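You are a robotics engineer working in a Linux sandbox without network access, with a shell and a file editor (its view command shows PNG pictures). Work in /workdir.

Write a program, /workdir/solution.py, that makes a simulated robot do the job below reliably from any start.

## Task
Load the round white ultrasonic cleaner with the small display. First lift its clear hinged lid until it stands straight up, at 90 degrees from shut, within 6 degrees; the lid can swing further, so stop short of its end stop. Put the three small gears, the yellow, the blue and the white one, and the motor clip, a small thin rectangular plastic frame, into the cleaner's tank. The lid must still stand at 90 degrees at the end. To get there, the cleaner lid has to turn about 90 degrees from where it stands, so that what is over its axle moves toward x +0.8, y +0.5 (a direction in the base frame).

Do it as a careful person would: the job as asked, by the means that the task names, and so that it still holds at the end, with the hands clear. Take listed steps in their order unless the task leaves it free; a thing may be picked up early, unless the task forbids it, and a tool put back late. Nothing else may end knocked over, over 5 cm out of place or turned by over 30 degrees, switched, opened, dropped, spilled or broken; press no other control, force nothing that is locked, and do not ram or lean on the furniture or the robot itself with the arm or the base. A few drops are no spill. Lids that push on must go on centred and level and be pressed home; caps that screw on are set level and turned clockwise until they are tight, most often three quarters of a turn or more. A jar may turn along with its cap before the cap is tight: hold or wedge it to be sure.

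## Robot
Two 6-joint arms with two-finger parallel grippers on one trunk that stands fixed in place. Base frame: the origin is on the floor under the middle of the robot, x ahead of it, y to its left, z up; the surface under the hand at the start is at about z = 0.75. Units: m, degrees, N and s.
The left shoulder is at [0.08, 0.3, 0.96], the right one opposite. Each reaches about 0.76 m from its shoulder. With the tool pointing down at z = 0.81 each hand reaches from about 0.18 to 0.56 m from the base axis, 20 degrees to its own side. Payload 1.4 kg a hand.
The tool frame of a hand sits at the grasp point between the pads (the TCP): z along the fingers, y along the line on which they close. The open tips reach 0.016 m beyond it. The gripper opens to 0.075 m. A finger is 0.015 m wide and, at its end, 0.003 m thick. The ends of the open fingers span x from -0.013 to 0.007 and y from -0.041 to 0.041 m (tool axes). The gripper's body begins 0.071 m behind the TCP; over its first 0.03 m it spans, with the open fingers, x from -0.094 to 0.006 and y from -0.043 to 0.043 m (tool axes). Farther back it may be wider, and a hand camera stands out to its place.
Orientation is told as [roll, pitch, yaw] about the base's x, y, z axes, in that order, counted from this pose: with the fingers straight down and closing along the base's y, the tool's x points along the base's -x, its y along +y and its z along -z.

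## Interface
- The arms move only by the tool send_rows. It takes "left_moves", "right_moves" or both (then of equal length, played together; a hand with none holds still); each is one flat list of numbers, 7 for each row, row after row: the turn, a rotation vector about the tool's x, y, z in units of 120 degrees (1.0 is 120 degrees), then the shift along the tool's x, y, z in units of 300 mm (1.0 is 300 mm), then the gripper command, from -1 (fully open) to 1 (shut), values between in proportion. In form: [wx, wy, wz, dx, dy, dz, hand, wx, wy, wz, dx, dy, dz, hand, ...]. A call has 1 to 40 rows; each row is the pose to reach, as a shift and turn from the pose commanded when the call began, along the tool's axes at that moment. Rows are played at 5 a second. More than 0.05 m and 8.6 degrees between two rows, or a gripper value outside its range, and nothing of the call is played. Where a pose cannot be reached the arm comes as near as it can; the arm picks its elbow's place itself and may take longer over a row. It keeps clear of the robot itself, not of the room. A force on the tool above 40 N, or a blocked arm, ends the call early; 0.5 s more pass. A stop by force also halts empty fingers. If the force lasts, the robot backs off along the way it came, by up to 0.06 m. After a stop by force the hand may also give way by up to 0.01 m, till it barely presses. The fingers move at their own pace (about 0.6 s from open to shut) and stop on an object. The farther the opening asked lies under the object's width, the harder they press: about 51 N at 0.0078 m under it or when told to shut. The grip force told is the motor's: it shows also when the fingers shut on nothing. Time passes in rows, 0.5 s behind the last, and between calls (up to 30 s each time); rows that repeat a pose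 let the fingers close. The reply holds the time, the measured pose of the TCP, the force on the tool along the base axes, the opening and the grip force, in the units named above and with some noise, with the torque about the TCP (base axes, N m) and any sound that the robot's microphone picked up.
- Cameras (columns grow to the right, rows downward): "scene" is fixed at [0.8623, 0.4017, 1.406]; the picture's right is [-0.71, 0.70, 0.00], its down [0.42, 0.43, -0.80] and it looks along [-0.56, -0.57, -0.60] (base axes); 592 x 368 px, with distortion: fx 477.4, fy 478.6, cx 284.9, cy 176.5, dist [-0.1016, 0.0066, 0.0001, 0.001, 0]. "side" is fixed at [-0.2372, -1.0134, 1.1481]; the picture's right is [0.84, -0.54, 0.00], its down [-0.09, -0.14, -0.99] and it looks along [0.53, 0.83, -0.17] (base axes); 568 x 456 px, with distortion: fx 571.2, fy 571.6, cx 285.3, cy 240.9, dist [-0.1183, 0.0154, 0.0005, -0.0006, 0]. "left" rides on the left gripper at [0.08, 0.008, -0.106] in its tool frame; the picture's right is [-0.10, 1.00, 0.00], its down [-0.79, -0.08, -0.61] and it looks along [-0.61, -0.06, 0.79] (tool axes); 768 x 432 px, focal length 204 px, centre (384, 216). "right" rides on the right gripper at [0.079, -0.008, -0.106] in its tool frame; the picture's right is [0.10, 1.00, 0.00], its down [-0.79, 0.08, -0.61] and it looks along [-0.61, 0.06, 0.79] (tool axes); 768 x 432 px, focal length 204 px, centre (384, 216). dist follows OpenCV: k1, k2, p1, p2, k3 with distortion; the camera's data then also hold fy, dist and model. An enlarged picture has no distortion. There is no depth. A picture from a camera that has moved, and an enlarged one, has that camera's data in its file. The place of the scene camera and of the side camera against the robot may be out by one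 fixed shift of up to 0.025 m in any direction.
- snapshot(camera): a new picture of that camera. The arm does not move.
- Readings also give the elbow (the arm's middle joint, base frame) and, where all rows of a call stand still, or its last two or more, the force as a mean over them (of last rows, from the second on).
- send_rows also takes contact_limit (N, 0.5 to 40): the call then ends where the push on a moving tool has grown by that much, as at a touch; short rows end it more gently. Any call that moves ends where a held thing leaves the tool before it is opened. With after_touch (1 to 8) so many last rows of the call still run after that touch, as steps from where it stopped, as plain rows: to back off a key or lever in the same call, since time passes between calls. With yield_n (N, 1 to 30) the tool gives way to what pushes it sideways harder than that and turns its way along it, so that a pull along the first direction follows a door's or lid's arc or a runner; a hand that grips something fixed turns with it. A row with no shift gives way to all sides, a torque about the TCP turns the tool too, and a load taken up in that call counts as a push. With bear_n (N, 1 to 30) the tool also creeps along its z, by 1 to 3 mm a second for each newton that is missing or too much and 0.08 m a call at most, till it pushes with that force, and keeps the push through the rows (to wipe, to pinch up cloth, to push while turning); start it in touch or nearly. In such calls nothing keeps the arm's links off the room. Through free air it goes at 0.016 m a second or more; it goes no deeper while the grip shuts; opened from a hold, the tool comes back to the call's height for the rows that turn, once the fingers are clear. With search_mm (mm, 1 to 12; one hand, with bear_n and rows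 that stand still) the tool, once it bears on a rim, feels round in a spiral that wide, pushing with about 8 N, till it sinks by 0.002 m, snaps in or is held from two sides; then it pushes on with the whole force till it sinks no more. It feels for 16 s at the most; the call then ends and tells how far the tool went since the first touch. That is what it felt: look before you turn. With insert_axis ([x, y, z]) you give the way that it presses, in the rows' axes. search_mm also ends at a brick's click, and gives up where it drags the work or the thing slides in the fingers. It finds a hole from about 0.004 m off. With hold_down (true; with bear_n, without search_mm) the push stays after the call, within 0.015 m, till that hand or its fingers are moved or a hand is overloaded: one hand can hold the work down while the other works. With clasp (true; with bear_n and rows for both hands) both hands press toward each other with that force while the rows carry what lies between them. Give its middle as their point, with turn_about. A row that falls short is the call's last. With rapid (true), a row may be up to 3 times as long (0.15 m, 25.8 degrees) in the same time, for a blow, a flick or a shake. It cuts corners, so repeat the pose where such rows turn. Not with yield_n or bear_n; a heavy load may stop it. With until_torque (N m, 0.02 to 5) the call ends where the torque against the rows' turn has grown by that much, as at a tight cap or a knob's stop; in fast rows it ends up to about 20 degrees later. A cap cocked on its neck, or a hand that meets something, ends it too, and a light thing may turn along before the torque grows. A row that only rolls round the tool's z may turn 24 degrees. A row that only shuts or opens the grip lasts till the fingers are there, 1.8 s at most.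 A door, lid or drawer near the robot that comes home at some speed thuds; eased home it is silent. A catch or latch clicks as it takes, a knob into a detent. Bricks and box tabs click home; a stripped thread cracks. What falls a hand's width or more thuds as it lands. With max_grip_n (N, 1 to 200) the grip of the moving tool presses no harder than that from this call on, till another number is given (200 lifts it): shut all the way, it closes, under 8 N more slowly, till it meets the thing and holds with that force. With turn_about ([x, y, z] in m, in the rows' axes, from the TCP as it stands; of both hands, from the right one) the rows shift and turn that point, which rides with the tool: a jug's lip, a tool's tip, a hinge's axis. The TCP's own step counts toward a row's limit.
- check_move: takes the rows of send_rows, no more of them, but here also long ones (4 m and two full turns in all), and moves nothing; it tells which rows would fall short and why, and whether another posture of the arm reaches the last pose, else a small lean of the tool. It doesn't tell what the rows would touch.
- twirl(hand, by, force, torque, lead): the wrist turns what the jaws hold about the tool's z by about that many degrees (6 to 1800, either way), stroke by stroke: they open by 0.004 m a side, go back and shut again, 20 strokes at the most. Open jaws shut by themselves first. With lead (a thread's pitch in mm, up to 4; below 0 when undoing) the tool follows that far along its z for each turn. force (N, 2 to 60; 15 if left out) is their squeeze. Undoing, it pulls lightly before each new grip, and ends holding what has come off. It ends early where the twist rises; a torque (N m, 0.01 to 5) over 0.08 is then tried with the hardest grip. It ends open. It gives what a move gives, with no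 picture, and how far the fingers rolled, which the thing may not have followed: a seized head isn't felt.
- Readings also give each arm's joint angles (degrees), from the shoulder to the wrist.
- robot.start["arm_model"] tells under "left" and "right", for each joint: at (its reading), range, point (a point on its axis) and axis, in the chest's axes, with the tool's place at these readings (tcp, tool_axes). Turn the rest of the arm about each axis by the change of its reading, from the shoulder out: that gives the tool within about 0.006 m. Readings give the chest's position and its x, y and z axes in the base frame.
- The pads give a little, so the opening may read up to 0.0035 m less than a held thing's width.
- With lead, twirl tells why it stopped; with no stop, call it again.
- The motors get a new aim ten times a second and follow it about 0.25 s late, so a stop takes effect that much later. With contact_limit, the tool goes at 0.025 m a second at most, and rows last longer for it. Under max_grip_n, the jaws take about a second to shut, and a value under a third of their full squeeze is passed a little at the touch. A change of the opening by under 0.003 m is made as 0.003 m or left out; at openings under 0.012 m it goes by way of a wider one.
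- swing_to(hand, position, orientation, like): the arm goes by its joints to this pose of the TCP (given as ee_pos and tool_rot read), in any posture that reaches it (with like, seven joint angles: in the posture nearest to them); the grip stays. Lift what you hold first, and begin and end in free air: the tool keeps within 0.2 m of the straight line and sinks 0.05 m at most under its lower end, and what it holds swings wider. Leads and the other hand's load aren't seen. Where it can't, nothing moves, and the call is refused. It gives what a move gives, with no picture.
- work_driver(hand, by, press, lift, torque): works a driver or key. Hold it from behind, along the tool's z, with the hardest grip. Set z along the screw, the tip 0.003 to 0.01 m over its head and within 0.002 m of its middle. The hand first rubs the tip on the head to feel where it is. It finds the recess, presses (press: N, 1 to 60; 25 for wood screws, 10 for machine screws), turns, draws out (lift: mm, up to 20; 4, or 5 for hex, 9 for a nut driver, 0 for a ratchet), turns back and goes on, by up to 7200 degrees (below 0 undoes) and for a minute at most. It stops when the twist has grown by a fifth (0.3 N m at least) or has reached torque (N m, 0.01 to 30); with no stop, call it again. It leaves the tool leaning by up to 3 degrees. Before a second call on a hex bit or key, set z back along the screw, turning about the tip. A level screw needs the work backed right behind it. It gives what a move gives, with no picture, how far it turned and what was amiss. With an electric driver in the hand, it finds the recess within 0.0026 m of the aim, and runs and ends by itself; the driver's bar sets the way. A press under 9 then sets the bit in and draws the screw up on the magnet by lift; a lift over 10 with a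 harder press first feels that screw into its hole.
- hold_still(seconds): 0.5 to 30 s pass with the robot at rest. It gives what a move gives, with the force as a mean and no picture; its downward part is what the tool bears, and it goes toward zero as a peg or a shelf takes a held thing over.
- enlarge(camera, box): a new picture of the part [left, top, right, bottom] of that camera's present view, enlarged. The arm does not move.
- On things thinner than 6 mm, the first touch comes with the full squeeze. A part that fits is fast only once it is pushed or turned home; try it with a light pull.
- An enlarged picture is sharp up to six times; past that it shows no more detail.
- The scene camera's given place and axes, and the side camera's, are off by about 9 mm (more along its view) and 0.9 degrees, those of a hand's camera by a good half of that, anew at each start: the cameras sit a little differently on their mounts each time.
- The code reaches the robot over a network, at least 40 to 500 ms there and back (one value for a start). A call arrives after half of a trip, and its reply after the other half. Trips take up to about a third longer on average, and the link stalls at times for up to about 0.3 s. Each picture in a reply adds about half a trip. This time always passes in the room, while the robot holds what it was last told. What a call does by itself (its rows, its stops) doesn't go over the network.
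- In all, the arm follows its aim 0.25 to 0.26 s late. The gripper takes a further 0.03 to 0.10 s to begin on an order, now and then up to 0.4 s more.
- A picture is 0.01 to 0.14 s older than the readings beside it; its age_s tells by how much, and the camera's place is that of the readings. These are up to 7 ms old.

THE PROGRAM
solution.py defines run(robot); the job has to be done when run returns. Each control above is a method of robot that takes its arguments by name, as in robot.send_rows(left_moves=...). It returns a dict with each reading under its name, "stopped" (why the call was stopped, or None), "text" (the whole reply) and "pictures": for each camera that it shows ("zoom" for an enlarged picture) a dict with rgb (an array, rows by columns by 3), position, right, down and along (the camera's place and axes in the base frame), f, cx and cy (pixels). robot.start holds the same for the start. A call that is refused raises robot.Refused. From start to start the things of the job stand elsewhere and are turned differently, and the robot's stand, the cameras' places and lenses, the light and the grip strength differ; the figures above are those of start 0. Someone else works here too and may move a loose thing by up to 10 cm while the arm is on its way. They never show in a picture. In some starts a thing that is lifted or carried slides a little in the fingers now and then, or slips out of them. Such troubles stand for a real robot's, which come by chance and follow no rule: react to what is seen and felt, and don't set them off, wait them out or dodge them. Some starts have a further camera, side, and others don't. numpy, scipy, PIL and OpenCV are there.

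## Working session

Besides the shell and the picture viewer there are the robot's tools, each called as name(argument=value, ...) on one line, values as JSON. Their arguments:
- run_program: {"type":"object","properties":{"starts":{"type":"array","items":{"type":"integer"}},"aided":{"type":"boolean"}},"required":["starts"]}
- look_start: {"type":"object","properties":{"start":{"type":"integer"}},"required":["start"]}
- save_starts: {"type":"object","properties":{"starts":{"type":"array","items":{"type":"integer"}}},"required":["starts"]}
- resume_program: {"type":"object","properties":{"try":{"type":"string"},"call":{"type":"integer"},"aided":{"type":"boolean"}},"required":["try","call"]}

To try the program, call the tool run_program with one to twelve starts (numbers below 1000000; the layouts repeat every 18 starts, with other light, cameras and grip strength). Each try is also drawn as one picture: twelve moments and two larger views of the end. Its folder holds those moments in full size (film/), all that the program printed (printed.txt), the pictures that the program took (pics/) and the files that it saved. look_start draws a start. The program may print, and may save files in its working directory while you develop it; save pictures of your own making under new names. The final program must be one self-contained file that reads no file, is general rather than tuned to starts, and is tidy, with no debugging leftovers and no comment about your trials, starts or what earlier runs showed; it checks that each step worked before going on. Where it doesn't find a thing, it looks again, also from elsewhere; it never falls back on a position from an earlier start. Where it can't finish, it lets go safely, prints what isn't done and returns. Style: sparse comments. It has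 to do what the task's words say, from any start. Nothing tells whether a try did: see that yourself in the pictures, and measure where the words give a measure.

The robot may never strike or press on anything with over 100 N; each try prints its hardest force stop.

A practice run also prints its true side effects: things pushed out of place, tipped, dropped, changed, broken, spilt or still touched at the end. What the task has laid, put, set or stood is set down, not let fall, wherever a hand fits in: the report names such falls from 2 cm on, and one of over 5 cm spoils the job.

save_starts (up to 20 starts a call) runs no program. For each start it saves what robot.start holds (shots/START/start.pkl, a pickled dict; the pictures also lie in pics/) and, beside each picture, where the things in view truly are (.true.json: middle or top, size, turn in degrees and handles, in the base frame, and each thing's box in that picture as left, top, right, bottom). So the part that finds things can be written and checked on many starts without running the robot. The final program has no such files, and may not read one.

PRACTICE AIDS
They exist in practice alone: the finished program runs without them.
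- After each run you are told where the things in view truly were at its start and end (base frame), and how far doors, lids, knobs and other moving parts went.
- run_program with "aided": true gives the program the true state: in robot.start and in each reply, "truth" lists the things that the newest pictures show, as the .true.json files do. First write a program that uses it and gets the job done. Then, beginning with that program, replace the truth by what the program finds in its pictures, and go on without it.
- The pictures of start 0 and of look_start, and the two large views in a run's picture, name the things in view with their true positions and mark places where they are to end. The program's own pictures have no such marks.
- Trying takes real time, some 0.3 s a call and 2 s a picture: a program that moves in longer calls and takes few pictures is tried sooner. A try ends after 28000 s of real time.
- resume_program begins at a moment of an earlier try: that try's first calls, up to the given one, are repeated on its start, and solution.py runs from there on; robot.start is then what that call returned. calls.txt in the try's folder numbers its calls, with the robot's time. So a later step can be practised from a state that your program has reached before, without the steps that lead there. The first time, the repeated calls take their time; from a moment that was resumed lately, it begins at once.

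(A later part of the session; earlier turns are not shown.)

run_program(starts=[109,122,123,118,119,115,113,120], aided=true)

```text
start 109: the program ran to its end; ended at 526 s after 206 calls; force stops 1, the hardest at 40 N; side effects: spur gear was let fall 5 cm into its place; picture: runs/021_start109/film.png
truly, at the start (base frame, m): cleaner lid middle [0.448, 0.08, 0.842], turned to -0.0 degrees (shut 0.0, open 105.0); spur gear middle [0.602, -0.134, 0.753], turned -150.0 degrees; ultrasonic cleaner middle [0.439, 0.066, 0.794], turned -35.0 degrees; spur gear middle [0.409, -0.153, 0.753], turned -167.0 degrees; spur gear middle [0.532, -0.216, 0.753], turned -43.0 degrees; motor clip middle [0.447, -0.242, 0.753], turned 117.0 degrees; sponge middle [0.371, -0.279, 0.762]; running chassis front left wheel middle [0.48, -0.292, 0.79], turned to 0.0 degrees (shut 0.0, open 360.0); car power switch middle [0.502, -0.314, 0.8], slid to 0.0 (shut 0.0, open 0.008); running chassis middle [0.527, -0.321, 0.791], turned 25.0 degrees; running chassis front right wheel middle [0.534, -0.267, 0.79], turned to 0.0 degrees (shut 0.0, open 360.0); running chassis pinion gear middle [0.53, -0.355, 0.79], turned to 0.0 degrees (shut 0.0, open 360.0); running chassis rear left wheel middle [0.52, -0.377, 0.79], turned to 0.0 degrees (shut 0.0, open 360.0); running chassis drive gear middle [0.537, -0.342, 0.791], turned to 0.0 degrees (shut 0.0, open 360.0); pit stand middle [0.527, -0.322, 0.765], turned 25.0 degrees; running chassis rear right wheel middle [0.574, -0.352, 0.79], turned to 0.0 degrees (shut 0.0, open 360.0)
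truly, at the end (base frame, m): cleaner lid middle [0.488, 0.138, 0.91], turned to 90.0 degrees (shut 0.0, open 105.0); spur gear middle [0.458, 0.065, 0.788], turned 123.0 degrees; ultrasonic cleaner middle [0.438, 0.066, 0.794], turned -35.0 degrees; spur gear middle [0.459, 0.092, 0.788], turned 142.0 degrees; spur gear middle [0.449, 0.112, 0.788], turned -41.0 degrees; motor clip middle [0.465, 0.1, 0.789], turned -136.0 degrees; sponge middle [0.371, -0.279, 0.762]; running chassis front left wheel middle [0.48, -0.292, 0.79], turned to 0.0 degrees (shut 0.0, open 360.0); car power switch middle [0.502, -0.314, 0.8], slid to 0.0 (shut 0.0, open 0.008); running chassis middle [0.527, -0.321, 0.791], turned 25.0 degrees; running chassis front right wheel middle [0.534, -0.267, 0.79], turned to 0.0 degrees (shut 0.0, open 360.0); running chassis pinion gear middle [0.53, -0.355, 0.79], turned to 0.0 degrees (shut 0.0, open 360.0); running chassis rear left wheel middle [0.52, -0.377, 0.79], turned to 0.0 degrees (shut 0.0, open 360.0); running chassis drive gear middle [0.537, -0.342, 0.791], turned to 0.0 degrees (shut 0.0, open 360.0); pit stand middle [0.527, -0.322, 0.765], turned 25.0 degrees; running chassis rear right wheel middle [0.574, -0.352, 0.79], turned to 0.0 degrees (shut 0.0, open 360.0)
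truly, parts that move: cleaner lid turns from 0 (shut) to 105 (open) degrees: -0 at the start, -0 to 90 on the way, 90 at the end; running chassis front left wheel turns from 0 (shut) to 360 (open) degrees: 0 at the start, 0 to 0 on the way, 0 at the end; car power switch slides from 0 (shut) to 8 (open) mm: 0 at the start, 0 to 0 on the way, 0 at the end; running chassis front right wheel turns from 0 (shut) to 360 (open) degrees: 0 at the start, 0 to 0 on the way, 0 at the end; running chassis pinion gear turns from 0 (shut) to 360 (open) degrees: 0 at the start, 0 to 0 on the way, 0 at the end; running chassis rear left wheel turns from 0 (shut) to 360 (open) degrees: 0 at the start, 0 to 0 on the way, 0 at the end; running chassis drive gear turns from 0 (shut) to 360 (open) degrees: 0 at the start, 0 to 0 on the way, 0 at the end; running chassis rear right wheel turns from 0 (shut) to 360 (open) degrees: 0 at the start, 0 to 0 on the way, 0 at the end
Not done: setting the yellow gear down (it slipped from the fingers into the tank)
clock 526 cpu 217 pics 73 mb 596 ['KIN right 89.7', 'LID 89.5 true 90.0', 'fingers missed yellow gear pick<load<fet', ' row 10 (right hand): held thing left to', 'LID 88.5 true 90.0', ' row 5 (right hand): held thing left too', ' row 10 (right hand): held thing left to', 'white gear is out of reach choose_grasp<', ' row 6 (right hand): force on tool passe', 'LID 89.5 true 90.0']

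start 122: the program ran to its end; ended at 487 s after 167 calls; force stops 0; side effects: none; picture: runs/021_start122/film.png
truly, at the start (base frame, m): cleaner lid middle [0.512, -0.133, 0.842], turned to -0.0 degrees (shut 0.0, open 105.0); spur gear middle [0.462, -0.04, 0.753], turned 124.0 degrees; ultrasonic cleaner middle [0.53, -0.133, 0.794], turned 87.0 degrees; spur gear middle [0.594, 0.1, 0.753], turned -141.0 degrees; spur gear middle [0.523, 0.002, 0.753], turned -49.0 degrees; motor clip middle [0.662, -0.028, 0.753], turned 10.0 degrees; size one-point-seven hex bit middle [0.42, 0.345, 0.767], turned -157.0 degrees; size two hex bit middle [0.43, 0.349, 0.767], turned -157.0 degrees; size two-point-four hex bit middle [0.439, 0.353, 0.767], turned -157.0 degrees; size six star bit middle [0.408, 0.373, 0.767], turned -157.0 degrees; size two-point-eight hex bit middle [0.449, 0.357, 0.767], turned -157.0 degrees; size eight star bit middle [0.418, 0.377, 0.767], turned -157.0 degrees; size ten star bit middle [0.427, 0.381, 0.767], turned -157.0 degrees; size fifteen star bit middle [0.437, 0.385, 0.767], turned -157.0 degrees; size two flat bit middle [0.396, 0.401, 0.767], turned -157.0 degrees; size two-point-four flat bit middle [0.406, 0.405, 0.767], turned -157.0 degrees
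truly, at the end (base frame, m): cleaner lid middle [0.44, -0.129, 0.91], turned to 91.5 degrees (shut 0.0, open 105.0); spur gear middle [0.513, -0.139, 0.787], turned 111.0 degrees; ultrasonic cleaner middle [0.53, -0.133, 0.794], turned 87.0 degrees; spur gear middle [0.51, -0.116, 0.787], turned -88.0 degrees; spur gear middle [0.498, -0.129, 0.787], turned 16.0 degrees; motor clip middle [0.512, -0.14, 0.789], turned 87.0 degrees; size one-point-seven hex bit middle [0.42, 0.345, 0.767], turned -157.0 degrees; size two hex bit middle [0.43, 0.349, 0.767], turned -157.0 degrees; size two-point-four hex bit middle [0.439, 0.353, 0.767], turned -157.0 degrees; size six star bit middle [0.408, 0.373, 0.767], turned -157.0 degrees; size two-point-eight hex bit middle [0.449, 0.357, 0.767], turned -157.0 degrees; size eight star bit middle [0.418, 0.377, 0.767], turned -157.0 degrees; size ten star bit middle [0.427, 0.381, 0.767], turned -157.0 degrees; size fifteen star bit middle [0.437, 0.385, 0.767], turned -157.0 degrees; size two flat bit middle [0.396, 0.401, 0.767], turned -157.0 degrees; bit case lid middle [0.341, 0.371, 0.758], turned to 178.0 degrees (shut 0.0, open 178.0)
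truly, parts that move: cleaner lid turns from 0 (shut) to 105 (open) degrees: -0 at the start, -0 to 91.5 on the way, 91.5 at the end; cleaner start button slides from 0 (shut) to 2 (open) mm: -0 at the start, -0 to -0 on the way, -0 at the end; running chassis front right wheel turns from 0 (shut) to 360 (open) degrees: 0 at the start, 0 to 0 on the way, 0 at the end; running chassis front left wheel turns from 0 (shut) to 360 (open) degrees: 0 at the start, 0 to 0 on the way, 0 at the end; running chassis left steering knuckle turns from -20 (shut) to 20 (open) degrees: -0 at the start, -0 to -0 on the way, -0 at the end; scale tare button slides from 0 (shut) to 2 (open) mm: -0 at the start, -0 to -0 on the way, -0 at the end; bit case lid turns from 0 (shut) to 178 (open) degrees: 178 at the start, 178 to 178 on the way, 178 at the end; running chassis rear right wheel turns from 0 (shut) to 360 (open) degrees: 0 at the start, 0 to 0 on the way, 0 at the end
clock 487 cpu 178 pics 60 mb 509 ['KIN right 89.8', 'LID 91.0 true 91.5', 'LID 91.0 true 91.5']

start 123: the program ran to its end; ended at 422 s after 170 calls; force stops 0; side effects: none; picture: runs/021_start123/film.png
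truly, at the start (base frame, m): cleaner lid middle [0.417, 0.045, 0.842], turned to -0.0 degrees (shut 0.0, open 105.0); spur gear middle [0.404, -0.214, 0.753], turned -168.0 degrees; ultrasonic cleaner middle [0.406, 0.032, 0.794], turned -41.0 degrees; spur gear middle [0.388, -0.275, 0.753], turned 22.0 degrees; spur gear middle [0.535, -0.154, 0.753], turned -167.0 degrees; motor clip middle [0.244, -0.19, 0.753], turned -93.0 degrees; car power switch middle [0.432, -0.314, 0.8], slid to 0.0 (shut 0.0, open 0.008); running chassis front left wheel middle [0.409, -0.292, 0.79], turned to 0.0 degrees (shut 0.0, open 360.0); running chassis middle [0.456, -0.321, 0.791], turned 25.0 degrees; running chassis front right wheel middle [0.463, -0.267, 0.79], turned to 0.0 degrees (shut 0.0, open 360.0); running chassis drive gear middle [0.466, -0.342, 0.791], turned to 0.0 degrees (shut 0.0, open 360.0); running chassis pinion gear middle [0.459, -0.355, 0.79], turned to 0.0 degrees (shut 0.0, open 360.0); running chassis rear left wheel middle [0.449, -0.377, 0.79], turned to 0.0 degrees (shut 0.0, open 360.0); pit stand middle [0.456, -0.322, 0.765], turned 25.0 degrees; running chassis rear right wheel middle [0.503, -0.352, 0.79], turned to 0.0 degrees (shut 0.0, open 360.0); sponge middle [0.301, -0.279, 0.762]
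truly, at the end (base frame, m): cleaner lid middle [0.463, 0.098, 0.91], turned to 89.8 degrees (shut 0.0, open 105.0); spur gear middle [0.422, 0.065, 0.787], turned 151.0 degrees; ultrasonic cleaner middle [0.406, 0.032, 0.794], turned -41.0 degrees; spur gear middle [0.447, 0.06, 0.787], turned -29.0 degrees; spur gear middle [0.437, 0.049, 0.789], turned -60.0 degrees; motor clip middle [0.432, 0.054, 0.791], turned 61.0 degrees; car power switch middle [0.432, -0.314, 0.8], slid to 0.0 (shut 0.0, open 0.008); running chassis front left wheel middle [0.409, -0.292, 0.79], turned to 0.0 degrees (shut 0.0, open 360.0); running chassis middle [0.456, -0.321, 0.791], turned 25.0 degrees; running chassis front right wheel middle [0.463, -0.267, 0.79], turned to 0.0 degrees (shut 0.0, open 360.0); running chassis drive gear middle [0.466, -0.342, 0.791], turned to 0.0 degrees (shut 0.0, open 360.0); running chassis pinion gear middle [0.459, -0.355, 0.79], turned to 0.0 degrees (shut 0.0, open 360.0); running chassis rear left wheel middle [0.449, -0.377, 0.79], turned to 0.0 degrees (shut 0.0, open 360.0); pit stand middle [0.456, -0.322, 0.765], turned 25.0 degrees; running chassis rear right wheel middle [0.503, -0.352, 0.79], turned to 0.0 degrees (shut 0.0, open 360.0); sponge middle [0.301, -0.279, 0.762]
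truly, parts that move: cleaner lid turns from 0 (shut) to 105 (open) degrees: -0 at the start, -0 to 89.8 on the way, 89.8 at the end; car power switch slides from 0 (shut) to 8 (open) mm: 0 at the start, 0 to 0 on the way, 0 at the end; running chassis front left wheel turns from 0 (shut) to 360 (open) degrees: 0 at the start, 0 to 0 on the way, 0 at the end; running chassis front right wheel turns from 0 (shut) to 360 (open) degrees: 0 at the start, 0 to 0 on the way, 0 at the end; running chassis drive gear turns from 0 (shut) to 360 (open) degrees: 0 at the start, 0 to 0 on the way, 0 at the end; running chassis pinion gear turns from 0 (shut) to 360 (open) degrees: 0 at the start, 0 to 0 on the way, 0 at the end; running chassis rear left wheel turns from 0 (shut) to 360 (open) degrees: 0 at the start, 0 to 0 on the way, 0 at the end; running chassis rear right wheel turns from 0 (shut) to 360 (open) degrees: 0 at the start, 0 to 0 on the way, 0 at the end
clock 422 cpu 155 pics 62 mb 510 ['KIN right 89.4', 'LID 89.0 true 89.8', ' row 8 (right hand): held thing left too', 'blue gear has been moved pick<load<fetch', 'LID 89.5 true 89.8']

start 118: the program ran to its end; ended at 309 s after 127 calls; force stops 0; side effects: none; picture: runs/021_start118/film.png
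truly, at the start (base frame, m): cleaner lid middle [0.45, 0.035, 0.842], turned to -0.0 degrees (shut 0.0, open 105.0); spur gear middle [0.421, -0.163, 0.753], turned -146.0 degrees; ultrasonic cleaner middle [0.433, 0.033, 0.794], turned -82.0 degrees; spur gear middle [0.394, -0.223, 0.753], turned -170.0 degrees; spur gear middle [0.701, -0.179, 0.753], turned -88.0 degrees; motor clip middle [0.296, -0.136, 0.753], turned -165.0 degrees; running chassis front left wheel middle [0.48, -0.292, 0.79], turned to 0.0 degrees (shut 0.0, open 360.0); sponge middle [0.371, -0.279, 0.762]; car power switch middle [0.502, -0.314, 0.8], slid to 0.0 (shut 0.0, open 0.008); running chassis middle [0.527, -0.321, 0.791], turned 25.0 degrees; running chassis front right wheel middle [0.534, -0.267, 0.79], turned to 0.0 degrees (shut 0.0, open 360.0); running chassis pinion gear middle [0.53, -0.355, 0.79], turned to 0.0 degrees (shut 0.0, open 360.0); running chassis rear left wheel middle [0.52, -0.377, 0.79], turned to 0.0 degrees (shut 0.0, open 360.0); running chassis drive gear middle [0.537, -0.342, 0.791], turned to 0.0 degrees (shut 0.0, open 360.0); pit stand middle [0.527, -0.322, 0.765], turned 25.0 degrees; running chassis rear right wheel middle [0.574, -0.352, 0.79], turned to 0.0 degrees (shut 0.0, open 360.0)
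truly, at the end (base frame, m): cleaner lid middle [0.521, 0.046, 0.91], turned to 91.5 degrees (shut 0.0, open 105.0); spur gear middle [0.468, 0.032, 0.787], turned -80.0 degrees; ultrasonic cleaner middle [0.433, 0.033, 0.794], turned -82.0 degrees; spur gear middle [0.457, 0.052, 0.787], turned -99.0 degrees; spur gear middle [0.476, 0.043, 0.789], turned -10.0 degrees; motor clip middle [0.472, 0.04, 0.789], turned -174.0 degrees; sponge middle [0.371, -0.279, 0.762]; running chassis front left wheel middle [0.48, -0.292, 0.79], turned to 0.0 degrees (shut 0.0, open 360.0); running chassis middle [0.527, -0.321, 0.791], turned 25.0 degrees; running chassis front right wheel middle [0.534, -0.267, 0.79], turned to 0.0 degrees (shut 0.0, open 360.0); running chassis rear left wheel middle [0.52, -0.377, 0.79], turned to 0.0 degrees (shut 0.0, open 360.0); running chassis drive gear middle [0.537, -0.342, 0.791], turned to 0.0 degrees (shut 0.0, open 360.0); pit stand middle [0.527, -0.322, 0.765], turned 25.0 degrees; running chassis rear right wheel middle [0.574, -0.352, 0.79], turned to 0.0 degrees (shut 0.0, open 360.0); ultrasonic cleaner plug middle [0.583, 0.159, 0.793], turned -45.0 degrees; ultrasonic cleaner cord middle [0.545, 0.093, 0.776]
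truly, parts that move: cleaner lid turns from 0 (shut) to 105 (open) degrees: -0 at the start, -0 to 91.5 on the way, 91.5 at the end; running chassis front left wheel turns from 0 (shut) to 360 (open) degrees: 0 at the start, 0 to 0 on the way, 0 at the end; car power switch slides from 0 (shut) to 8 (open) mm: 0 at the start, 0 to 0 on the way, 0 at the end; running chassis front right wheel turns from 0 (shut) to 360 (open) degrees: 0 at the start, 0 to 0 on the way, 0 at the end; running chassis pinion gear turns from 0 (shut) to 360 (open) degrees: 0 at the start, 0 to 0 on the way, 0 at the end; running chassis rear left wheel turns from 0 (shut) to 360 (open) degrees: 0 at the start, 0 to 0 on the way, 0 at the end; running chassis drive gear turns from 0 (shut) to 360 (open) degrees: 0 at the start, 0 to 0 on the way, 0 at the end; running chassis rear right wheel turns from 0 (shut) to 360 (open) degrees: 0 at the start, 0 to 0 on the way, 0 at the end
clock 309 cpu 103 pics 44 mb 447 ['KIN right 91.5', 'LID 91.0 true 91.5', 'LID 91.0 true 91.5']

start 119: the program ran to its end; ended at 369 s after 150 calls; force stops 0; side effects: none; picture: runs/021_start119/film.png
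truly, at the start (base frame, m): cleaner lid middle [0.478, 0.112, 0.842], turned to -0.0 degrees (shut 0.0, open 105.0); spur gear middle [0.571, -0.075, 0.753], turned 18.0 degrees; ultrasonic cleaner middle [0.469, 0.097, 0.794], turned -34.0 degrees; spur gear middle [0.479, -0.158, 0.753], turned -1.0 degrees; spur gear middle [0.532, -0.21, 0.753], turned -111.0 degrees; motor clip middle [0.324, -0.126, 0.753], turned -26.0 degrees; sponge middle [0.407, -0.244, 0.762]; running chassis front left wheel middle [0.515, -0.256, 0.79], turned to 0.0 degrees (shut 0.0, open 360.0); car power switch middle [0.538, -0.279, 0.8], slid to 0.0 (shut 0.0, open 0.008); running chassis rear left wheel middle [0.555, -0.342, 0.79], turned to 0.0 degrees (shut 0.0, open 360.0); running chassis middle [0.562, -0.286, 0.791], turned 25.0 degrees; running chassis drive gear middle [0.573, -0.306, 0.791], turned to 0.0 degrees (shut 0.0, open 360.0); pit stand middle [0.562, -0.286, 0.765], turned 25.0 degrees; running chassis front right wheel middle [0.569, -0.231, 0.79], turned to 0.0 degrees (shut 0.0, open 360.0); ultrasonic cleaner cord middle [0.557, 0.175, 0.777]; running chassis rear right wheel middle [0.609, -0.316, 0.79], turned to 0.0 degrees (shut 0.0, open 360.0)
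truly, at the end (base frame, m): cleaner lid middle [0.519, 0.172, 0.91], turned to 91.9 degrees (shut 0.0, open 105.0); spur gear middle [0.505, 0.132, 0.787], turned 4.0 degrees; ultrasonic cleaner middle [0.469, 0.097, 0.794], turned -34.0 degrees; spur gear middle [0.488, 0.125, 0.787], turned 36.0 degrees; spur gear middle [0.488, 0.151, 0.787], turned -176.0 degrees; motor clip middle [0.489, 0.13, 0.789], turned -108.0 degrees; sponge middle [0.407, -0.244, 0.762]; running chassis front left wheel middle [0.515, -0.256, 0.79], turned to 0.0 degrees (shut 0.0, open 360.0); car power switch middle [0.538, -0.279, 0.8], slid to 0.0 (shut 0.0, open 0.008); running chassis middle [0.562, -0.286, 0.791], turned 25.0 degrees; running chassis rear left wheel middle [0.555, -0.342, 0.79], turned to 0.0 degrees (shut 0.0, open 360.0); running chassis drive gear middle [0.573, -0.306, 0.791], turned to 0.0 degrees (shut 0.0, open 360.0); pit stand middle [0.562, -0.286, 0.765], turned 25.0 degrees; running chassis front right wheel middle [0.569, -0.231, 0.79], turned to 0.0 degrees (shut 0.0, open 360.0); ultrasonic cleaner cord middle [0.557, 0.175, 0.777]; running chassis rear right wheel middle [0.609, -0.316, 0.79], turned to 0.0 degrees (shut 0.0, open 360.0)
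truly, parts that move: cleaner lid turns from 0 (shut) to 105 (open) degrees: -0 at the start, -0 to 91.9 on the way, 91.9 at the end; running chassis front left wheel turns from 0 (shut) to 360 (open) degrees: 0 at the start, 0 to 0 on the way, 0 at the end; car power switch slides from 0 (shut) to 8 (open) mm: 0 at the start, 0 to 0 on the way, 0 at the end; running chassis rear left wheel turns from 0 (shut) to 360 (open) degrees: 0 at the start, 0 to 0 on the way, 0 at the end; running chassis drive gear turns from 0 (shut) to 360 (open) degrees: 0 at the start, 0 to 0 on the way, 0 at the end; running chassis front right wheel turns from 0 (shut) to 360 (open) degrees: 0 at the start, 0 to 0 on the way, 0 at the end; running chassis rear right wheel turns from 0 (shut) to 360 (open) degrees: 0 at the start, 0 to 0 on the way, 0 at the end; running chassis pinion gear turns from 0 (shut) to 360 (open) degrees: 0 at the start, 0 to 0 on the way, 0 at the end
clock 369 cpu 129 pics 53 mb 471 ['KIN right 89.3', 'LID 91.0 true 91.9', 'fingers missed yellow gear pick<load<fet', 'LID 91.0 true 91.9']

start 115: the program ran to its end; ended at 325 s after 129 calls; force stops 0; side effects: none; picture: runs/021_start115/film.png
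truly, at the start (base frame, m): cleaner lid middle [0.488, 0.081, 0.842], turned to -0.0 degrees (shut 0.0, open 105.0); spur gear middle [0.511, -0.167, 0.753], turned -25.0 degrees; ultrasonic cleaner middle [0.475, 0.069, 0.794], turned -49.0 degrees; spur gear middle [0.577, -0.098, 0.753], turned 75.0 degrees; spur gear middle [0.68, -0.189, 0.753], turned -82.0 degrees; motor clip middle [0.3, -0.2, 0.753], turned 129.0 degrees; sponge middle [0.407, -0.244, 0.762]; running chassis front left wheel middle [0.515, -0.256, 0.79], turned to 0.0 degrees (shut 0.0, open 360.0); car power switch middle [0.538, -0.279, 0.8], slid to 0.0 (shut 0.0, open 0.008); running chassis rear left wheel middle [0.555, -0.342, 0.79], turned to 0.0 degrees (shut 0.0, open 360.0); running chassis middle [0.562, -0.286, 0.791], turned 25.0 degrees; running chassis drive gear middle [0.573, -0.306, 0.791], turned to 0.0 degrees (shut 0.0, open 360.0); pit stand middle [0.562, -0.286, 0.765], turned 25.0 degrees; running chassis front right wheel middle [0.569, -0.231, 0.79], turned to 0.0 degrees (shut 0.0, open 360.0); running chassis rear right wheel middle [0.609, -0.316, 0.79], turned to 0.0 degrees (shut 0.0, open 360.0); ultrasonic cleaner cord middle [0.57, 0.155, 0.775]
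truly, at the end (base frame, m): cleaner lid middle [0.541, 0.128, 0.91], turned to 90.7 degrees (shut 0.0, open 105.0); spur gear middle [0.516, 0.091, 0.787], turned -81.0 degrees; ultrasonic cleaner middle [0.475, 0.069, 0.794], turned -49.0 degrees; spur gear middle [0.496, 0.093, 0.787], turned 171.0 degrees; spur gear middle [0.479, 0.104, 0.787], turned 26.0 degrees; motor clip middle [0.516, 0.086, 0.788], turned 60.0 degrees; sponge middle [0.407, -0.244, 0.762]; running chassis front left wheel middle [0.515, -0.256, 0.79], turned to 0.0 degrees (shut 0.0, open 360.0); car power switch middle [0.538, -0.279, 0.8], slid to 0.0 (shut 0.0, open 0.008); running chassis rear left wheel middle [0.555, -0.342, 0.79], turned to 0.0 degrees (shut 0.0, open 360.0); running chassis middle [0.562, -0.286, 0.791], turned 25.0 degrees; running chassis drive gear middle [0.573, -0.306, 0.791], turned to 0.0 degrees (shut 0.0, open 360.0); pit stand middle [0.562, -0.286, 0.765], turned 25.0 degrees; running chassis front right wheel middle [0.569, -0.231, 0.79], turned to 0.0 degrees (shut 0.0, open 360.0); running chassis rear right wheel middle [0.609, -0.316, 0.79], turned to 0.0 degrees (shut 0.0, open 360.0); ultrasonic cleaner cord middle [0.57, 0.155, 0.775]
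truly, parts that move: cleaner lid turns from 0 (shut) to 105 (open) degrees: -0 at the start, -0 to 90.7 on the way, 90.7 at the end; running chassis front left wheel turns from 0 (shut) to 360 (open) degrees: 0 at the start, 0 to 0 on the way, 0 at the end; car power switch slides from 0 (shut) to 8 (open) mm: 0 at the start, 0 to 0 on the way, 0 at the end; running chassis rear left wheel turns from 0 (shut) to 360 (open) degrees: 0 at the start, 0 to 0 on the way, 0 at the end; running chassis drive gear turns from 0 (shut) to 360 (open) degrees: 0 at the start, 0 to 0 on the way, 0 at the end; running chassis front right wheel turns from 0 (shut) to 360 (open) degrees: 0 at the start, 0 to 0 on the way, 0 at the end; running chassis rear right wheel turns from 0 (shut) to 360 (open) degrees: 0 at the start, 0 to 0 on the way, 0 at the end; running chassis pinion gear turns from 0 (shut) to 360 (open) degrees: 0 at the start, 0 to 0 on the way, 0 at the end
clock 325 cpu 108 pics 44 mb 443 ['KIN right 90.1', 'LID 89.5 true 90.7', 'LID 90.0 true 90.7']

start 113: the program ran to its end; ended at 477 s after 165 calls; force stops 0; side effects: none; picture: runs/021_start113/film.png
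truly, at the start (base frame, m): cleaner lid middle [0.493, 0.081, 0.842], turned to -0.0 degrees (shut 0.0, open 105.0); spur gear middle [0.543, -0.13, 0.753], turned -110.0 degrees; ultrasonic cleaner middle [0.501, 0.066, 0.794], turned 25.0 degrees; spur gear middle [0.482, -0.253, 0.753], turned -67.0 degrees; spur gear middle [0.546, -0.197, 0.753], turned 158.0 degrees; motor clip middle [0.349, -0.147, 0.753], turned -179.0 degrees; running chassis front left wheel middle [0.48, -0.292, 0.79], turned to 0.0 degrees (shut 0.0, open 360.0); sponge middle [0.371, -0.279, 0.762]; running chassis middle [0.527, -0.321, 0.791], turned 25.0 degrees; running chassis front right wheel middle [0.534, -0.267, 0.79], turned to 0.0 degrees (shut 0.0, open 360.0); running chassis rear left wheel middle [0.52, -0.377, 0.79], turned to 0.0 degrees (shut 0.0, open 360.0); running chassis drive gear middle [0.537, -0.342, 0.791], turned to 0.0 degrees (shut 0.0, open 360.0); pit stand middle [0.527, -0.322, 0.765], turned 25.0 degrees; running chassis rear right wheel middle [0.574, -0.352, 0.79], turned to 0.0 degrees (shut 0.0, open 360.0); ultrasonic cleaner cord middle [0.511, 0.146, 0.782]; ultrasonic cleaner plug middle [0.583, 0.159, 0.793], turned -45.0 degrees
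truly, at the end (base frame, m): cleaner lid middle [0.464, 0.146, 0.91], turned to 90.8 degrees (shut 0.0, open 105.0); spur gear middle [0.513, 0.094, 0.787], turned -104.0 degrees; ultrasonic cleaner middle [0.501, 0.065, 0.794], turned 25.0 degrees; spur gear middle [0.496, 0.1, 0.787], turned -164.0 degrees; spur gear middle [0.499, 0.085, 0.787], turned 176.0 degrees; motor clip middle [0.514, 0.099, 0.788], turned 115.0 degrees; sponge middle [0.371, -0.279, 0.762]; running chassis front left wheel middle [0.48, -0.292, 0.79], turned to 0.0 degrees (shut 0.0, open 360.0); running chassis middle [0.527, -0.321, 0.791], turned 25.0 degrees; running chassis front right wheel middle [0.534, -0.267, 0.79], turned to 0.0 degrees (shut 0.0, open 360.0); running chassis rear left wheel middle [0.52, -0.377, 0.79], turned to 0.0 degrees (shut 0.0, open 360.0); running chassis drive gear middle [0.537, -0.342, 0.791], turned to 0.0 degrees (shut 0.0, open 360.0); pit stand middle [0.527, -0.322, 0.765], turned 25.0 degrees; running chassis rear right wheel middle [0.574, -0.352, 0.79], turned to 0.0 degrees (shut 0.0, open 360.0); ultrasonic cleaner cord middle [0.511, 0.147, 0.782]; ultrasonic cleaner plug middle [0.583, 0.159, 0.793], turned -45.0 degrees
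truly, parts that move: cleaner lid turns from 0 (shut) to 105 (open) degrees: -0 at the start, -0 to 90.8 on the way, 90.8 at the end; running chassis front left wheel turns from 0 (shut) to 360 (open) degrees: 0 at the start, 0 to 0 on the way, 0 at the end; running chassis front right wheel turns from 0 (shut) to 360 (open) degrees: 0 at the start, 0 to 0 on the way, 0 at the end; running chassis rear left wheel turns from 0 (shut) to 360 (open) degrees: 0 at the start, 0 to 0 on the way, 0 at the end; running chassis drive gear turns from 0 (shut) to 360 (open) degrees: 0 at the start, 0 to 0 on the way, 0 at the end; running chassis rear right wheel turns from 0 (shut) to 360 (open) degrees: 0 at the start, 0 to 0 on the way, 0 at the end; car power switch slides from 0 (shut) to 8 (open) mm: 0 at the start, 0 to 0 on the way, 0 at the end; running chassis pinion gear turns from 0 (shut) to 360 (open) degrees: 0 at the start, 0 to 0 on the way, 0 at the end
clock 477 cpu 154 pics 57 mb 492 ['arm did not follow send<follow<follow', 'arm did not follow send<follow<follow', 'arm did not follow send<follow<follow', 'arm did not follow send<follow<follow', 'KIN left 90.6', 'LID 90.0 true 90.8', 'LID 90.0 true 90.8']

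start 120: the program ran to its end; ended at 478 s after 158 calls; force stops 0; side effects: none; picture: runs/021_start120/film.png
truly, at the start (base frame, m): cleaner lid middle [0.49, 0.003, 0.842], turned to -0.0 degrees (shut 0.0, open 105.0); spur gear middle [0.629, -0.261, 0.753], turned 53.0 degrees; ultrasonic cleaner middle [0.483, -0.014, 0.794], turned -23.0 degrees; spur gear middle [0.532, -0.144, 0.753], turned 23.0 degrees; spur gear middle [0.746, -0.22, 0.753], turned 1.0 degrees; motor clip middle [0.437, -0.202, 0.753], turned 82.0 degrees; sponge middle [0.407, -0.315, 0.762]; running chassis front left wheel middle [0.515, -0.327, 0.79], turned to 0.0 degrees (shut 0.0, open 360.0); running chassis middle [0.562, -0.357, 0.791], turned 25.0 degrees; running chassis front right wheel middle [0.569, -0.302, 0.79], turned to 0.0 degrees (shut 0.0, open 360.0); pit stand middle [0.562, -0.357, 0.765], turned 25.0 degrees; running chassis drive gear middle [0.573, -0.377, 0.791], turned to 0.0 degrees (shut 0.0, open 360.0); running chassis rear left wheel middle [0.555, -0.412, 0.79], turned to 0.0 degrees (shut 0.0, open 360.0); running chassis rear right wheel middle [0.609, -0.387, 0.79], turned to 0.0 degrees (shut 0.0, open 360.0); cleaner start button middle [0.48, -0.084, 0.786], slid to -0.0 (shut 0.0, open 0.002); ultrasonic cleaner cord middle [0.554, 0.092, 0.777]
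truly, at the end (base frame, m): cleaner lid middle [0.517, 0.067, 0.91], turned to 89.7 degrees (shut 0.0, open 105.0); spur gear middle [0.485, 0.031, 0.787], turned 47.0 degrees; ultrasonic cleaner middle [0.483, -0.014, 0.794], turned -23.0 degrees; spur gear middle [0.501, 0.018, 0.787], turned -5.0 degrees; spur gear middle [0.746, -0.22, 0.753], turned 1.0 degrees; motor clip middle [0.503, 0.023, 0.788], turned 75.0 degrees; sponge middle [0.407, -0.315, 0.762]; running chassis front left wheel middle [0.515, -0.327, 0.79], turned to 0.0 degrees (shut 0.0, open 360.0); running chassis middle [0.562, -0.357, 0.791], turned 25.0 degrees; running chassis front right wheel middle [0.569, -0.302, 0.79], turned to 0.0 degrees (shut 0.0, open 360.0); pit stand middle [0.562, -0.357, 0.765], turned 25.0 degrees; running chassis drive gear middle [0.573, -0.377, 0.791], turned to 0.0 degrees (shut 0.0, open 360.0); running chassis rear left wheel middle [0.555, -0.412, 0.79], turned to 0.0 degrees (shut 0.0, open 360.0); cleaner start button middle [0.48, -0.084, 0.786], slid to -0.0 (shut 0.0, open 0.002); running chassis rear right wheel middle [0.609, -0.387, 0.79], turned to 0.0 degrees (shut 0.0, open 360.0); ultrasonic cleaner cord middle [0.554, 0.092, 0.777]
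truly, parts that move: cleaner lid turns from 0 (shut) to 105 (open) degrees: -0 at the start, -0 to 89.7 on the way, 89.7 at the end; running chassis front left wheel turns from 0 (shut) to 360 (open) degrees: 0 at the start, 0 to 0 on the way, 0 at the end; running chassis front right wheel turns from 0 (shut) to 360 (open) degrees: 0 at the start, 0 to 0 on the way, 0 at the end; running chassis drive gear turns from 0 (shut) to 360 (open) degrees: 0 at the start, 0 to 0 on the way, 0 at the end; running chassis rear left wheel turns from 0 (shut) to 360 (open) degrees: 0 at the start, 0 to 0 on the way, 0 at the end; running chassis rear right wheel turns from 0 (shut) to 360 (open) degrees: 0 at the start, 0 to 0 on the way, 0 at the end; cleaner start button slides from 0 (shut) to 2 (open) mm: -0 at the start, -0 to -0 on the way, -0 at the end; car power switch slides from 0 (shut) to 8 (open) mm: 0 at the start, 0 to 0 on the way, 0 at the end
Not done: loading the white gear (the white gear is out of reach)
clock 478 cpu 247 pics 71 mb 542 ['KIN right 89.1', 'LID 89.0 true 89.7', 'white gear is out of reach choose_grasp<', 'white gear is out of reach choose_grasp<', 'white gear is out of reach choose_grasp<', 'white gear is out of reach choose_grasp<', 'white gear is out of reach choose_grasp<', 'white gear is out of reach choose_grasp<', 'white gear is out of reach choose_grasp<', 'white gear is out of reach choose_grasp<', 'white gear is out of reach choose_grasp<', 'white gear is out of reach choose_grasp<']
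```

```bash
cd /workdir && ls && wc -l src/*.py && cat src/h_plans.py
```

```text
__pycache__
an1.py
an10.py
an11.py
an12.py
an13.py
an14.py
an15.py
an16.py
an17.py
an18.py
an19.py
an2.py
an20.py
an21.py
an22.py
an3.py
an4.py
an5.py
an6.py
an7.py
an8.py
an9.py
base.py
build.sh
cal005.pkl
dev.py
ed.py
ev.py
ex1.py
ex2.py
ex3.py
ex4.py
ex5.py
ex6.py
ex7.py
ex8.py
ex9.py
ld.py
lib.py
log.pkl
memlog.sh
mk.sh
mock.py
mock2.py
mont.py
pics
pv.py
quad.pkl
runs
shots
solution.py
src
src_013
src_014
src_017
src_019
src_020
start0
summ.py
t1.py
t10.py
t11.py
t12.py
t13.py
t14.py
t15.py
t16.py
t17.py
t18.py
t19.py
t2.py
t20.py
t21.py
t3.py
t30.py
t31.py
t32.py
t33.py
t34.py
t35.py
t36.py
t37.py
t38.py
t39.py
t4.py
t40.py
t41.py
t42.py
t43.py
t5.py
t6.py
t7.py
t8.py
t9.py
tr.sh
trace.txt
tracer.py
v
x_basin.py
  136 src/a_geom.py
  310 src/b_calib.py
   47 src/c_hand.py
  174 src/d_arm.py
  180 src/e_cleaner.py
  147 src/f_parts.py
  173 src/g_room.py
  189 src/h_plans.py
  487 src/i_job.py
 1843 total


TAB_GRIP, PAD = np.array([0.0725, 0, 0.003]), np.array([0.0005, 0, 0.011])
TAB_OPENING, TAB_WAY, RELEASE = 0.044, 0.035, 0.005
TANK_WAY, OVER_RIM, TILTS = (DEPTH + 0.028) * UP, 0.01, range(-10, 51, 5)


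class Plan:
    """A pose of the tool, reached by way of some offsets from it and left along a straight line to p + away."""

    def __init__(self, arm, p, rot, away, opening, gap):
        self.arm, self.p, self.rot, self.away = arm, p, rot, away
        self.opening, self.gap, self.way = opening, gap, [away, 0.3 * away]

    @property
    def tilt(self):
        return np.degrees(np.arctan2(-self.rot[2, 0], -self.rot[2, 2]))


def crowding(gap, enough):
    return 3 * np.maximum(0, 1 - gap / enough) ** 2


def effort(room, arm, p, rot, away):
    """A cost for the arm's posture along these ways in, infinite where it cannot go."""
    q, reached = arm.reach(p[:, None] + np.linspace(0, 1, 5)[:, None] * away[:, None], rot[:, None])
    links = room.link_gap(arm, q).min(1)
    return np.where(reached.all(1) & (links > 0.005), 0.5 * arm.chain.strain(q).max(1) + crowding(links, 0.022), np.inf)


def likeness(rot, plans):
    """A cost for holding the tool as in plans that have failed."""
    return sum(0.6 * np.exp(-(np.linalg.norm(turn_of(plan.rot.T @ rot), axis=1) / 0.5) ** 2) for plan in plans)


def cheapest(arm, p, rot, away, opening, gap, cost):
    i = cost.argmin()
    return Plan(arm, p[i], rot[i], away[i], opening[i], gap[i]) if np.isfinite(cost[i]) else None


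def plan_grasp(room, arm, part, clutter, tilts=TILTS, failed=()):
    """A way to pinch a part where it lies, if possible unlike the plans that failed, or None."""
    radial = heading(part.place - arm.chain.points[0])
    yaw, tilt, spare = (g.ravel() for g in np.meshgrid(np.arange(-120, 121, 6), tilts, [0.004, 0.008]))
    rot = attitude(radial + yaw, tilt)
    p = part.place - pinch_offset(rot)
    away = unit(UP - rot[:, :, 2])
    away *= (CEILING + 0.025 - TABLE) / away[:, 2:]
    opening = np.minimum(2 * (part.half_width(rot[:, :, 1]) + spare), OPEN)
    cost = np.abs(tilt - 8) / 40 + np.abs(yaw) / 250 + 0.6 * (spare < 0.005) + effort(room, arm, p, rot, away)
    askew = np.abs((radial + yaw - part.yaw + 90) % 180 - 90)
    if part.name == CLIP:
        cost += (np.minimum(askew, 90 - askew) / 20) ** 2 + 1.2 * (askew > 45)
    elif part.place[2] > CEILING:
        cost += (askew / 20) ** 2
    hand, gap = carried(p, rot, hand_points(opening)), np.inf
    camera_margin = 0.1 * np.maximum(hand_points(0)[:, 0] - 0.01, 0)
    for share in (0, 0.15, 0.4, 0.7, 1):
        points = hand + share * away[:, None]
        gap = np.minimum(gap, (clutter.distance(points) - camera_margin).min(1))
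        points[..., 2] = np.maximum(points[..., 2], part.place[2] + 0.009)
        gap = np.minimum(gap, room.fixed_distance(arm, points).min(1) - 0.003)
    return cheapest(arm, p, rot, away, opening, gap, cost + crowding(gap, 0.009) + likeness(rot, failed))


def tank_gaps(cleaner, points, offsets):
    """How far sets of points stay from the tank's wall, and from the lid, when shifted by each of the offsets."""
    gaps = []
    for offset in offsets:
        at = points + offset[..., None, :]
        at[..., 2] = np.maximum(at[..., 2], cleaner.floor[2] + 0.015)
        gaps.append([cleaner.distance(at, lid=False).min(1), cleaner.lid_distance(at, cleaner.angle).min(1)])
    return np.min(gaps, 0)


def plan_placing(room, arm, held, taken, failed):
    """A way to set the load, picked up with the tool's axes at held, on the tank's floor beside the parts taken."""
    cleaner, opening, load = room.cleaner, arm.opening + RELEASE, arm.load
    hand, centre = hand_points(opening), load.mean(0)
    radial, size = heading(cleaner.middle - arm.chain.points[0]), np.linalg.norm(load - centre, axis=1).mean()
    low, high = np.array([[radial - 120, -5, -0.4, -0.036, -0.036, 0.003], [radial + 120, 55, 0.4, 0.036, 0.036, 0.014]])
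    tried = RANDOM.uniform(low, high, (3000, 6))
    for spread in (0.1, 0.06, 0.035, 0.02, 0):
        yaw, tilt, lean, x, y, drop = tried.T
        rot = attitude(yaw, tilt) @ turn(lean[:, None] * [1, 0, 0])
        spot = cleaner.floor + np.c_[x, y, 0 * x] @ cleaner.axes.T
        height = np.maximum(drop - (hand @ rot[:, 2].T).min(0), 0.001 - (load @ rot[:, 2].T).min(0))
        p = spot - (rot @ centre) * [1, 1, 0] + height[:, None] * UP
        away = TANK_WAY + 0 * p
        gap, lid_gap = tank_gaps(cleaner, carried(p, rot, hand), np.outer([0, 0.3, 0.6, 1], TANK_WAY))
        extent = cleaner.off_centre(carried(p, rot, load)).max(1)
        fall, slant = height + rot[:, 2] @ centre, np.arccos(np.clip(rot[:, 2] @ held[2], -1, 1))
        cost = slant + (fall / 0.016) ** 2 + (fall / 0.016) ** 6 - 10 * np.hypot(x, y) + crowding(MOUTH - extent, 0.01)
        cost += crowding(gap, 0.014) + crowding(lid_gap, 0.025) + 5 * (np.minimum(gap, lid_gap) < 0.003)
        cost += likeness(rot, failed)
        for other in taken:
            apart = (spot - other.place) * [1, 1, 0]
            overlap = size + other.half_width(unit(apart)) + 0.002 - np.linalg.norm(apart, axis=1)
            cost += 0.006 / size ** 2 * np.maximum(0, overlap)
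        best, rest = np.split(np.argsort(cost), [400])
        cost[best] += effort(room, arm, p[best], rot[best], away[best])
        cost[rest] = np.inf
        tried = np.repeat(tried[np.argsort(cost)[:40]], 20, 0)
        tried = np.clip(tried + spread * (high - low) * RANDOM.normal(size=tried.shape), low, high)
    gap = np.minimum(gap, lid_gap)
    return cheapest(arm, p, rot, away, opening + 0 * gap, gap, np.where(gap > 0.001, cost, np.inf))


def way_over_rim(room, plan):
    """Offsets that bring the load from beside the cleaner low over its rim, and soon down, to a plan's pose."""
    arm, cleaner, n = plan.arm, room.cleaner, 400
    points = carried(plan.p, plan.rot, np.vstack([hand_points(arm.opening), arm.load]))
    (p, rot), spot = arm.pose(), plan.p + plan.rot @ arm.load.mean(0)
    level = (cleaner.middle - spot) * [1, 1, 0] + (cleaner.middle[2] + OVER_RIM - points[:, 2].min()) * UP
    side, foot = RANDOM.uniform(0, 360, n), np.tile(0.015 * UP, (n, 1))
    outside = level + (BODY + 0.03) * along(side)
    inside = level + RANDOM.uniform(0, 0.04, (n, 1)) * along(RANDOM.normal(side, 30))
    gap, lid_gap = tank_gaps(cleaner, points, [*np.linspace(outside, inside, 5), *np.linspace(inside, foot, 8)[1:-1]])
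    legs = p + rot @ arm.load.mean(0) - spot + 0 * foot, outside, inside, 0.7 * inside + 0.3 * foot
    risk = room.exposure(spot + np.concatenate([np.linspace(a, b, 30) for a, b in zip(legs, legs[1:])]))
    cost = 20 * risk + crowding(gap, 0.014) + crowding(lid_gap, 0.025)
    cost += sum(effort(room, arm, plan.p + a, plan.rot[None], b - a) for a, b in ((foot, inside), (inside, outside))) / 2
    cost[np.minimum(gap, lid_gap) < min(plan.gap, 0.006)] = np.inf
    i = cost.argmin()
    return [outside[i], inside[i], foot[i]] if np.isfinite(cost[i]) else plan.way


def lid_poses(cleaner, angle, flip, tilt, lean):
    """Poses that hold the lid's tab by its sides."""
    rot = cleaner.axes @ attitude(180 + flip, tilt) @ turn(np.radians(lean)[..., None] * [1, 0, 0])
    origin, axes = cleaner.lid_frame(angle)
    return origin + axes @ TAB_GRIP - rot @ PAD, rot


def tab_plan(arm, p, rot):
    return Plan(arm, p, rot, TAB_WAY * unit(UP - rot[:, 2]), TAB_OPENING, 0)


def plan_lid(room, arm, goal):
    """The cost and the steps (angle, flip, tilt, lean) of the best way to take the lid to an angle by its tab."""
    cleaner, best = room.cleaner, (np.inf, None)
    angles = np.linspace(cleaner.angle, goal, int(abs(goal - cleaner.angle) / 10.1) + 2)
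    tilt, lean = (g.ravel() for g in np.meshgrid(np.arange(-25, 71, 5), np.arange(-20, 21, 4)))
    change = ((tilt[:, None] - tilt) / 14) ** 2 + ((lean[:, None] - lean) / 8) ** 2
    for flip in (0, 180):
        total, came_from = np.zeros(len(tilt)), []
        for angle in angles:
            p, rot = lid_poses(cleaner, angle, flip, tilt, lean)
            q, reached = arm.reach(p, rot)
            if not reached.any():
                total += np.inf
                break
            hand = carried(p, rot, hand_points(2 * TAB[1, 1]))
            gap = np.minimum(cleaner.distance(hand, lid=False), cleaner.lid_distance(hand, angle, tab=False)).min(1)
            others = np.minimum(room.fixed_distance(arm, hand, cleaner=False), hand[..., 2] - CEILING).min(1)
            cost = crowding(gap, 0.003) + crowding(others, 0.01) + (lean / 10) ** 2 + ((tilt - 35) / 60) ** 2
            cost += 0.5 * arm.chain.strain(q) + np.where(reached, 0, np.inf)
            if angle in angles[[0, -1]]:
                cost += np.where(arm.reach(p + TAB_WAY * unit(UP - rot[:, :, 2]), rot)[1], 0, np.inf)
            came_from.append((total + change).argmin(1))
            total = (total + change).min(1) + cost
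        if total.min() < best[0]:
            states = [total.argmin()]
            for back in came_from[:0:-1]:
                states.insert(0, back[states[0]])
            best = total.min(), np.c_[angles, flip + 0 * angles, tilt[states], lean[states]]
    return best


def plan_handover(room, arm, name, tilt, pictures):
    """A way to lay a part, held at this tilt, on a bare place where the other arm can pinch it."""
    spots = room.grid[::4, ::4].reshape(-1, 3)
    space = np.minimum(room.space[::4, ::4].ravel(), room.cleaner.off_centre(spots) - BODY - 0.02)
    spots, cost = spots[space > 0.03], crowding(space[space > 0.03], 0.08)
    tilts = {hand: tilt - np.array([0, 8, 16]) * (tilt > 20) if hand is arm else TILTS for hand in room.arms}
    for hand in room.arms:
        rot = attitude(heading((spots - hand.chain.points[0]).T), np.median(tilts[hand]))
        cost += effort(room, hand, spots - pinch_offset(rot), rot, 0.1 * UP + 0 * spots)
    for _ in range(8):
        if not np.isfinite(cost).any():
            break
        spot = spots[cost.argmin()]
        cost[np.linalg.norm(spots - spot, axis=1) < 0.035] = np.inf
        part = Sighting(name, spot, 0, heading(spot - arm.chain.points[0]))
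        clutter = Clutter(part, pictures, [], room.cleaner)
        plans = {hand: plan_grasp(room, hand, part, clutter, tilts[hand]) for hand in room.arms}
        if all(plan and plan.gap > 0.005 for plan in plans.values()):
            return plans[arm]
    return None
```

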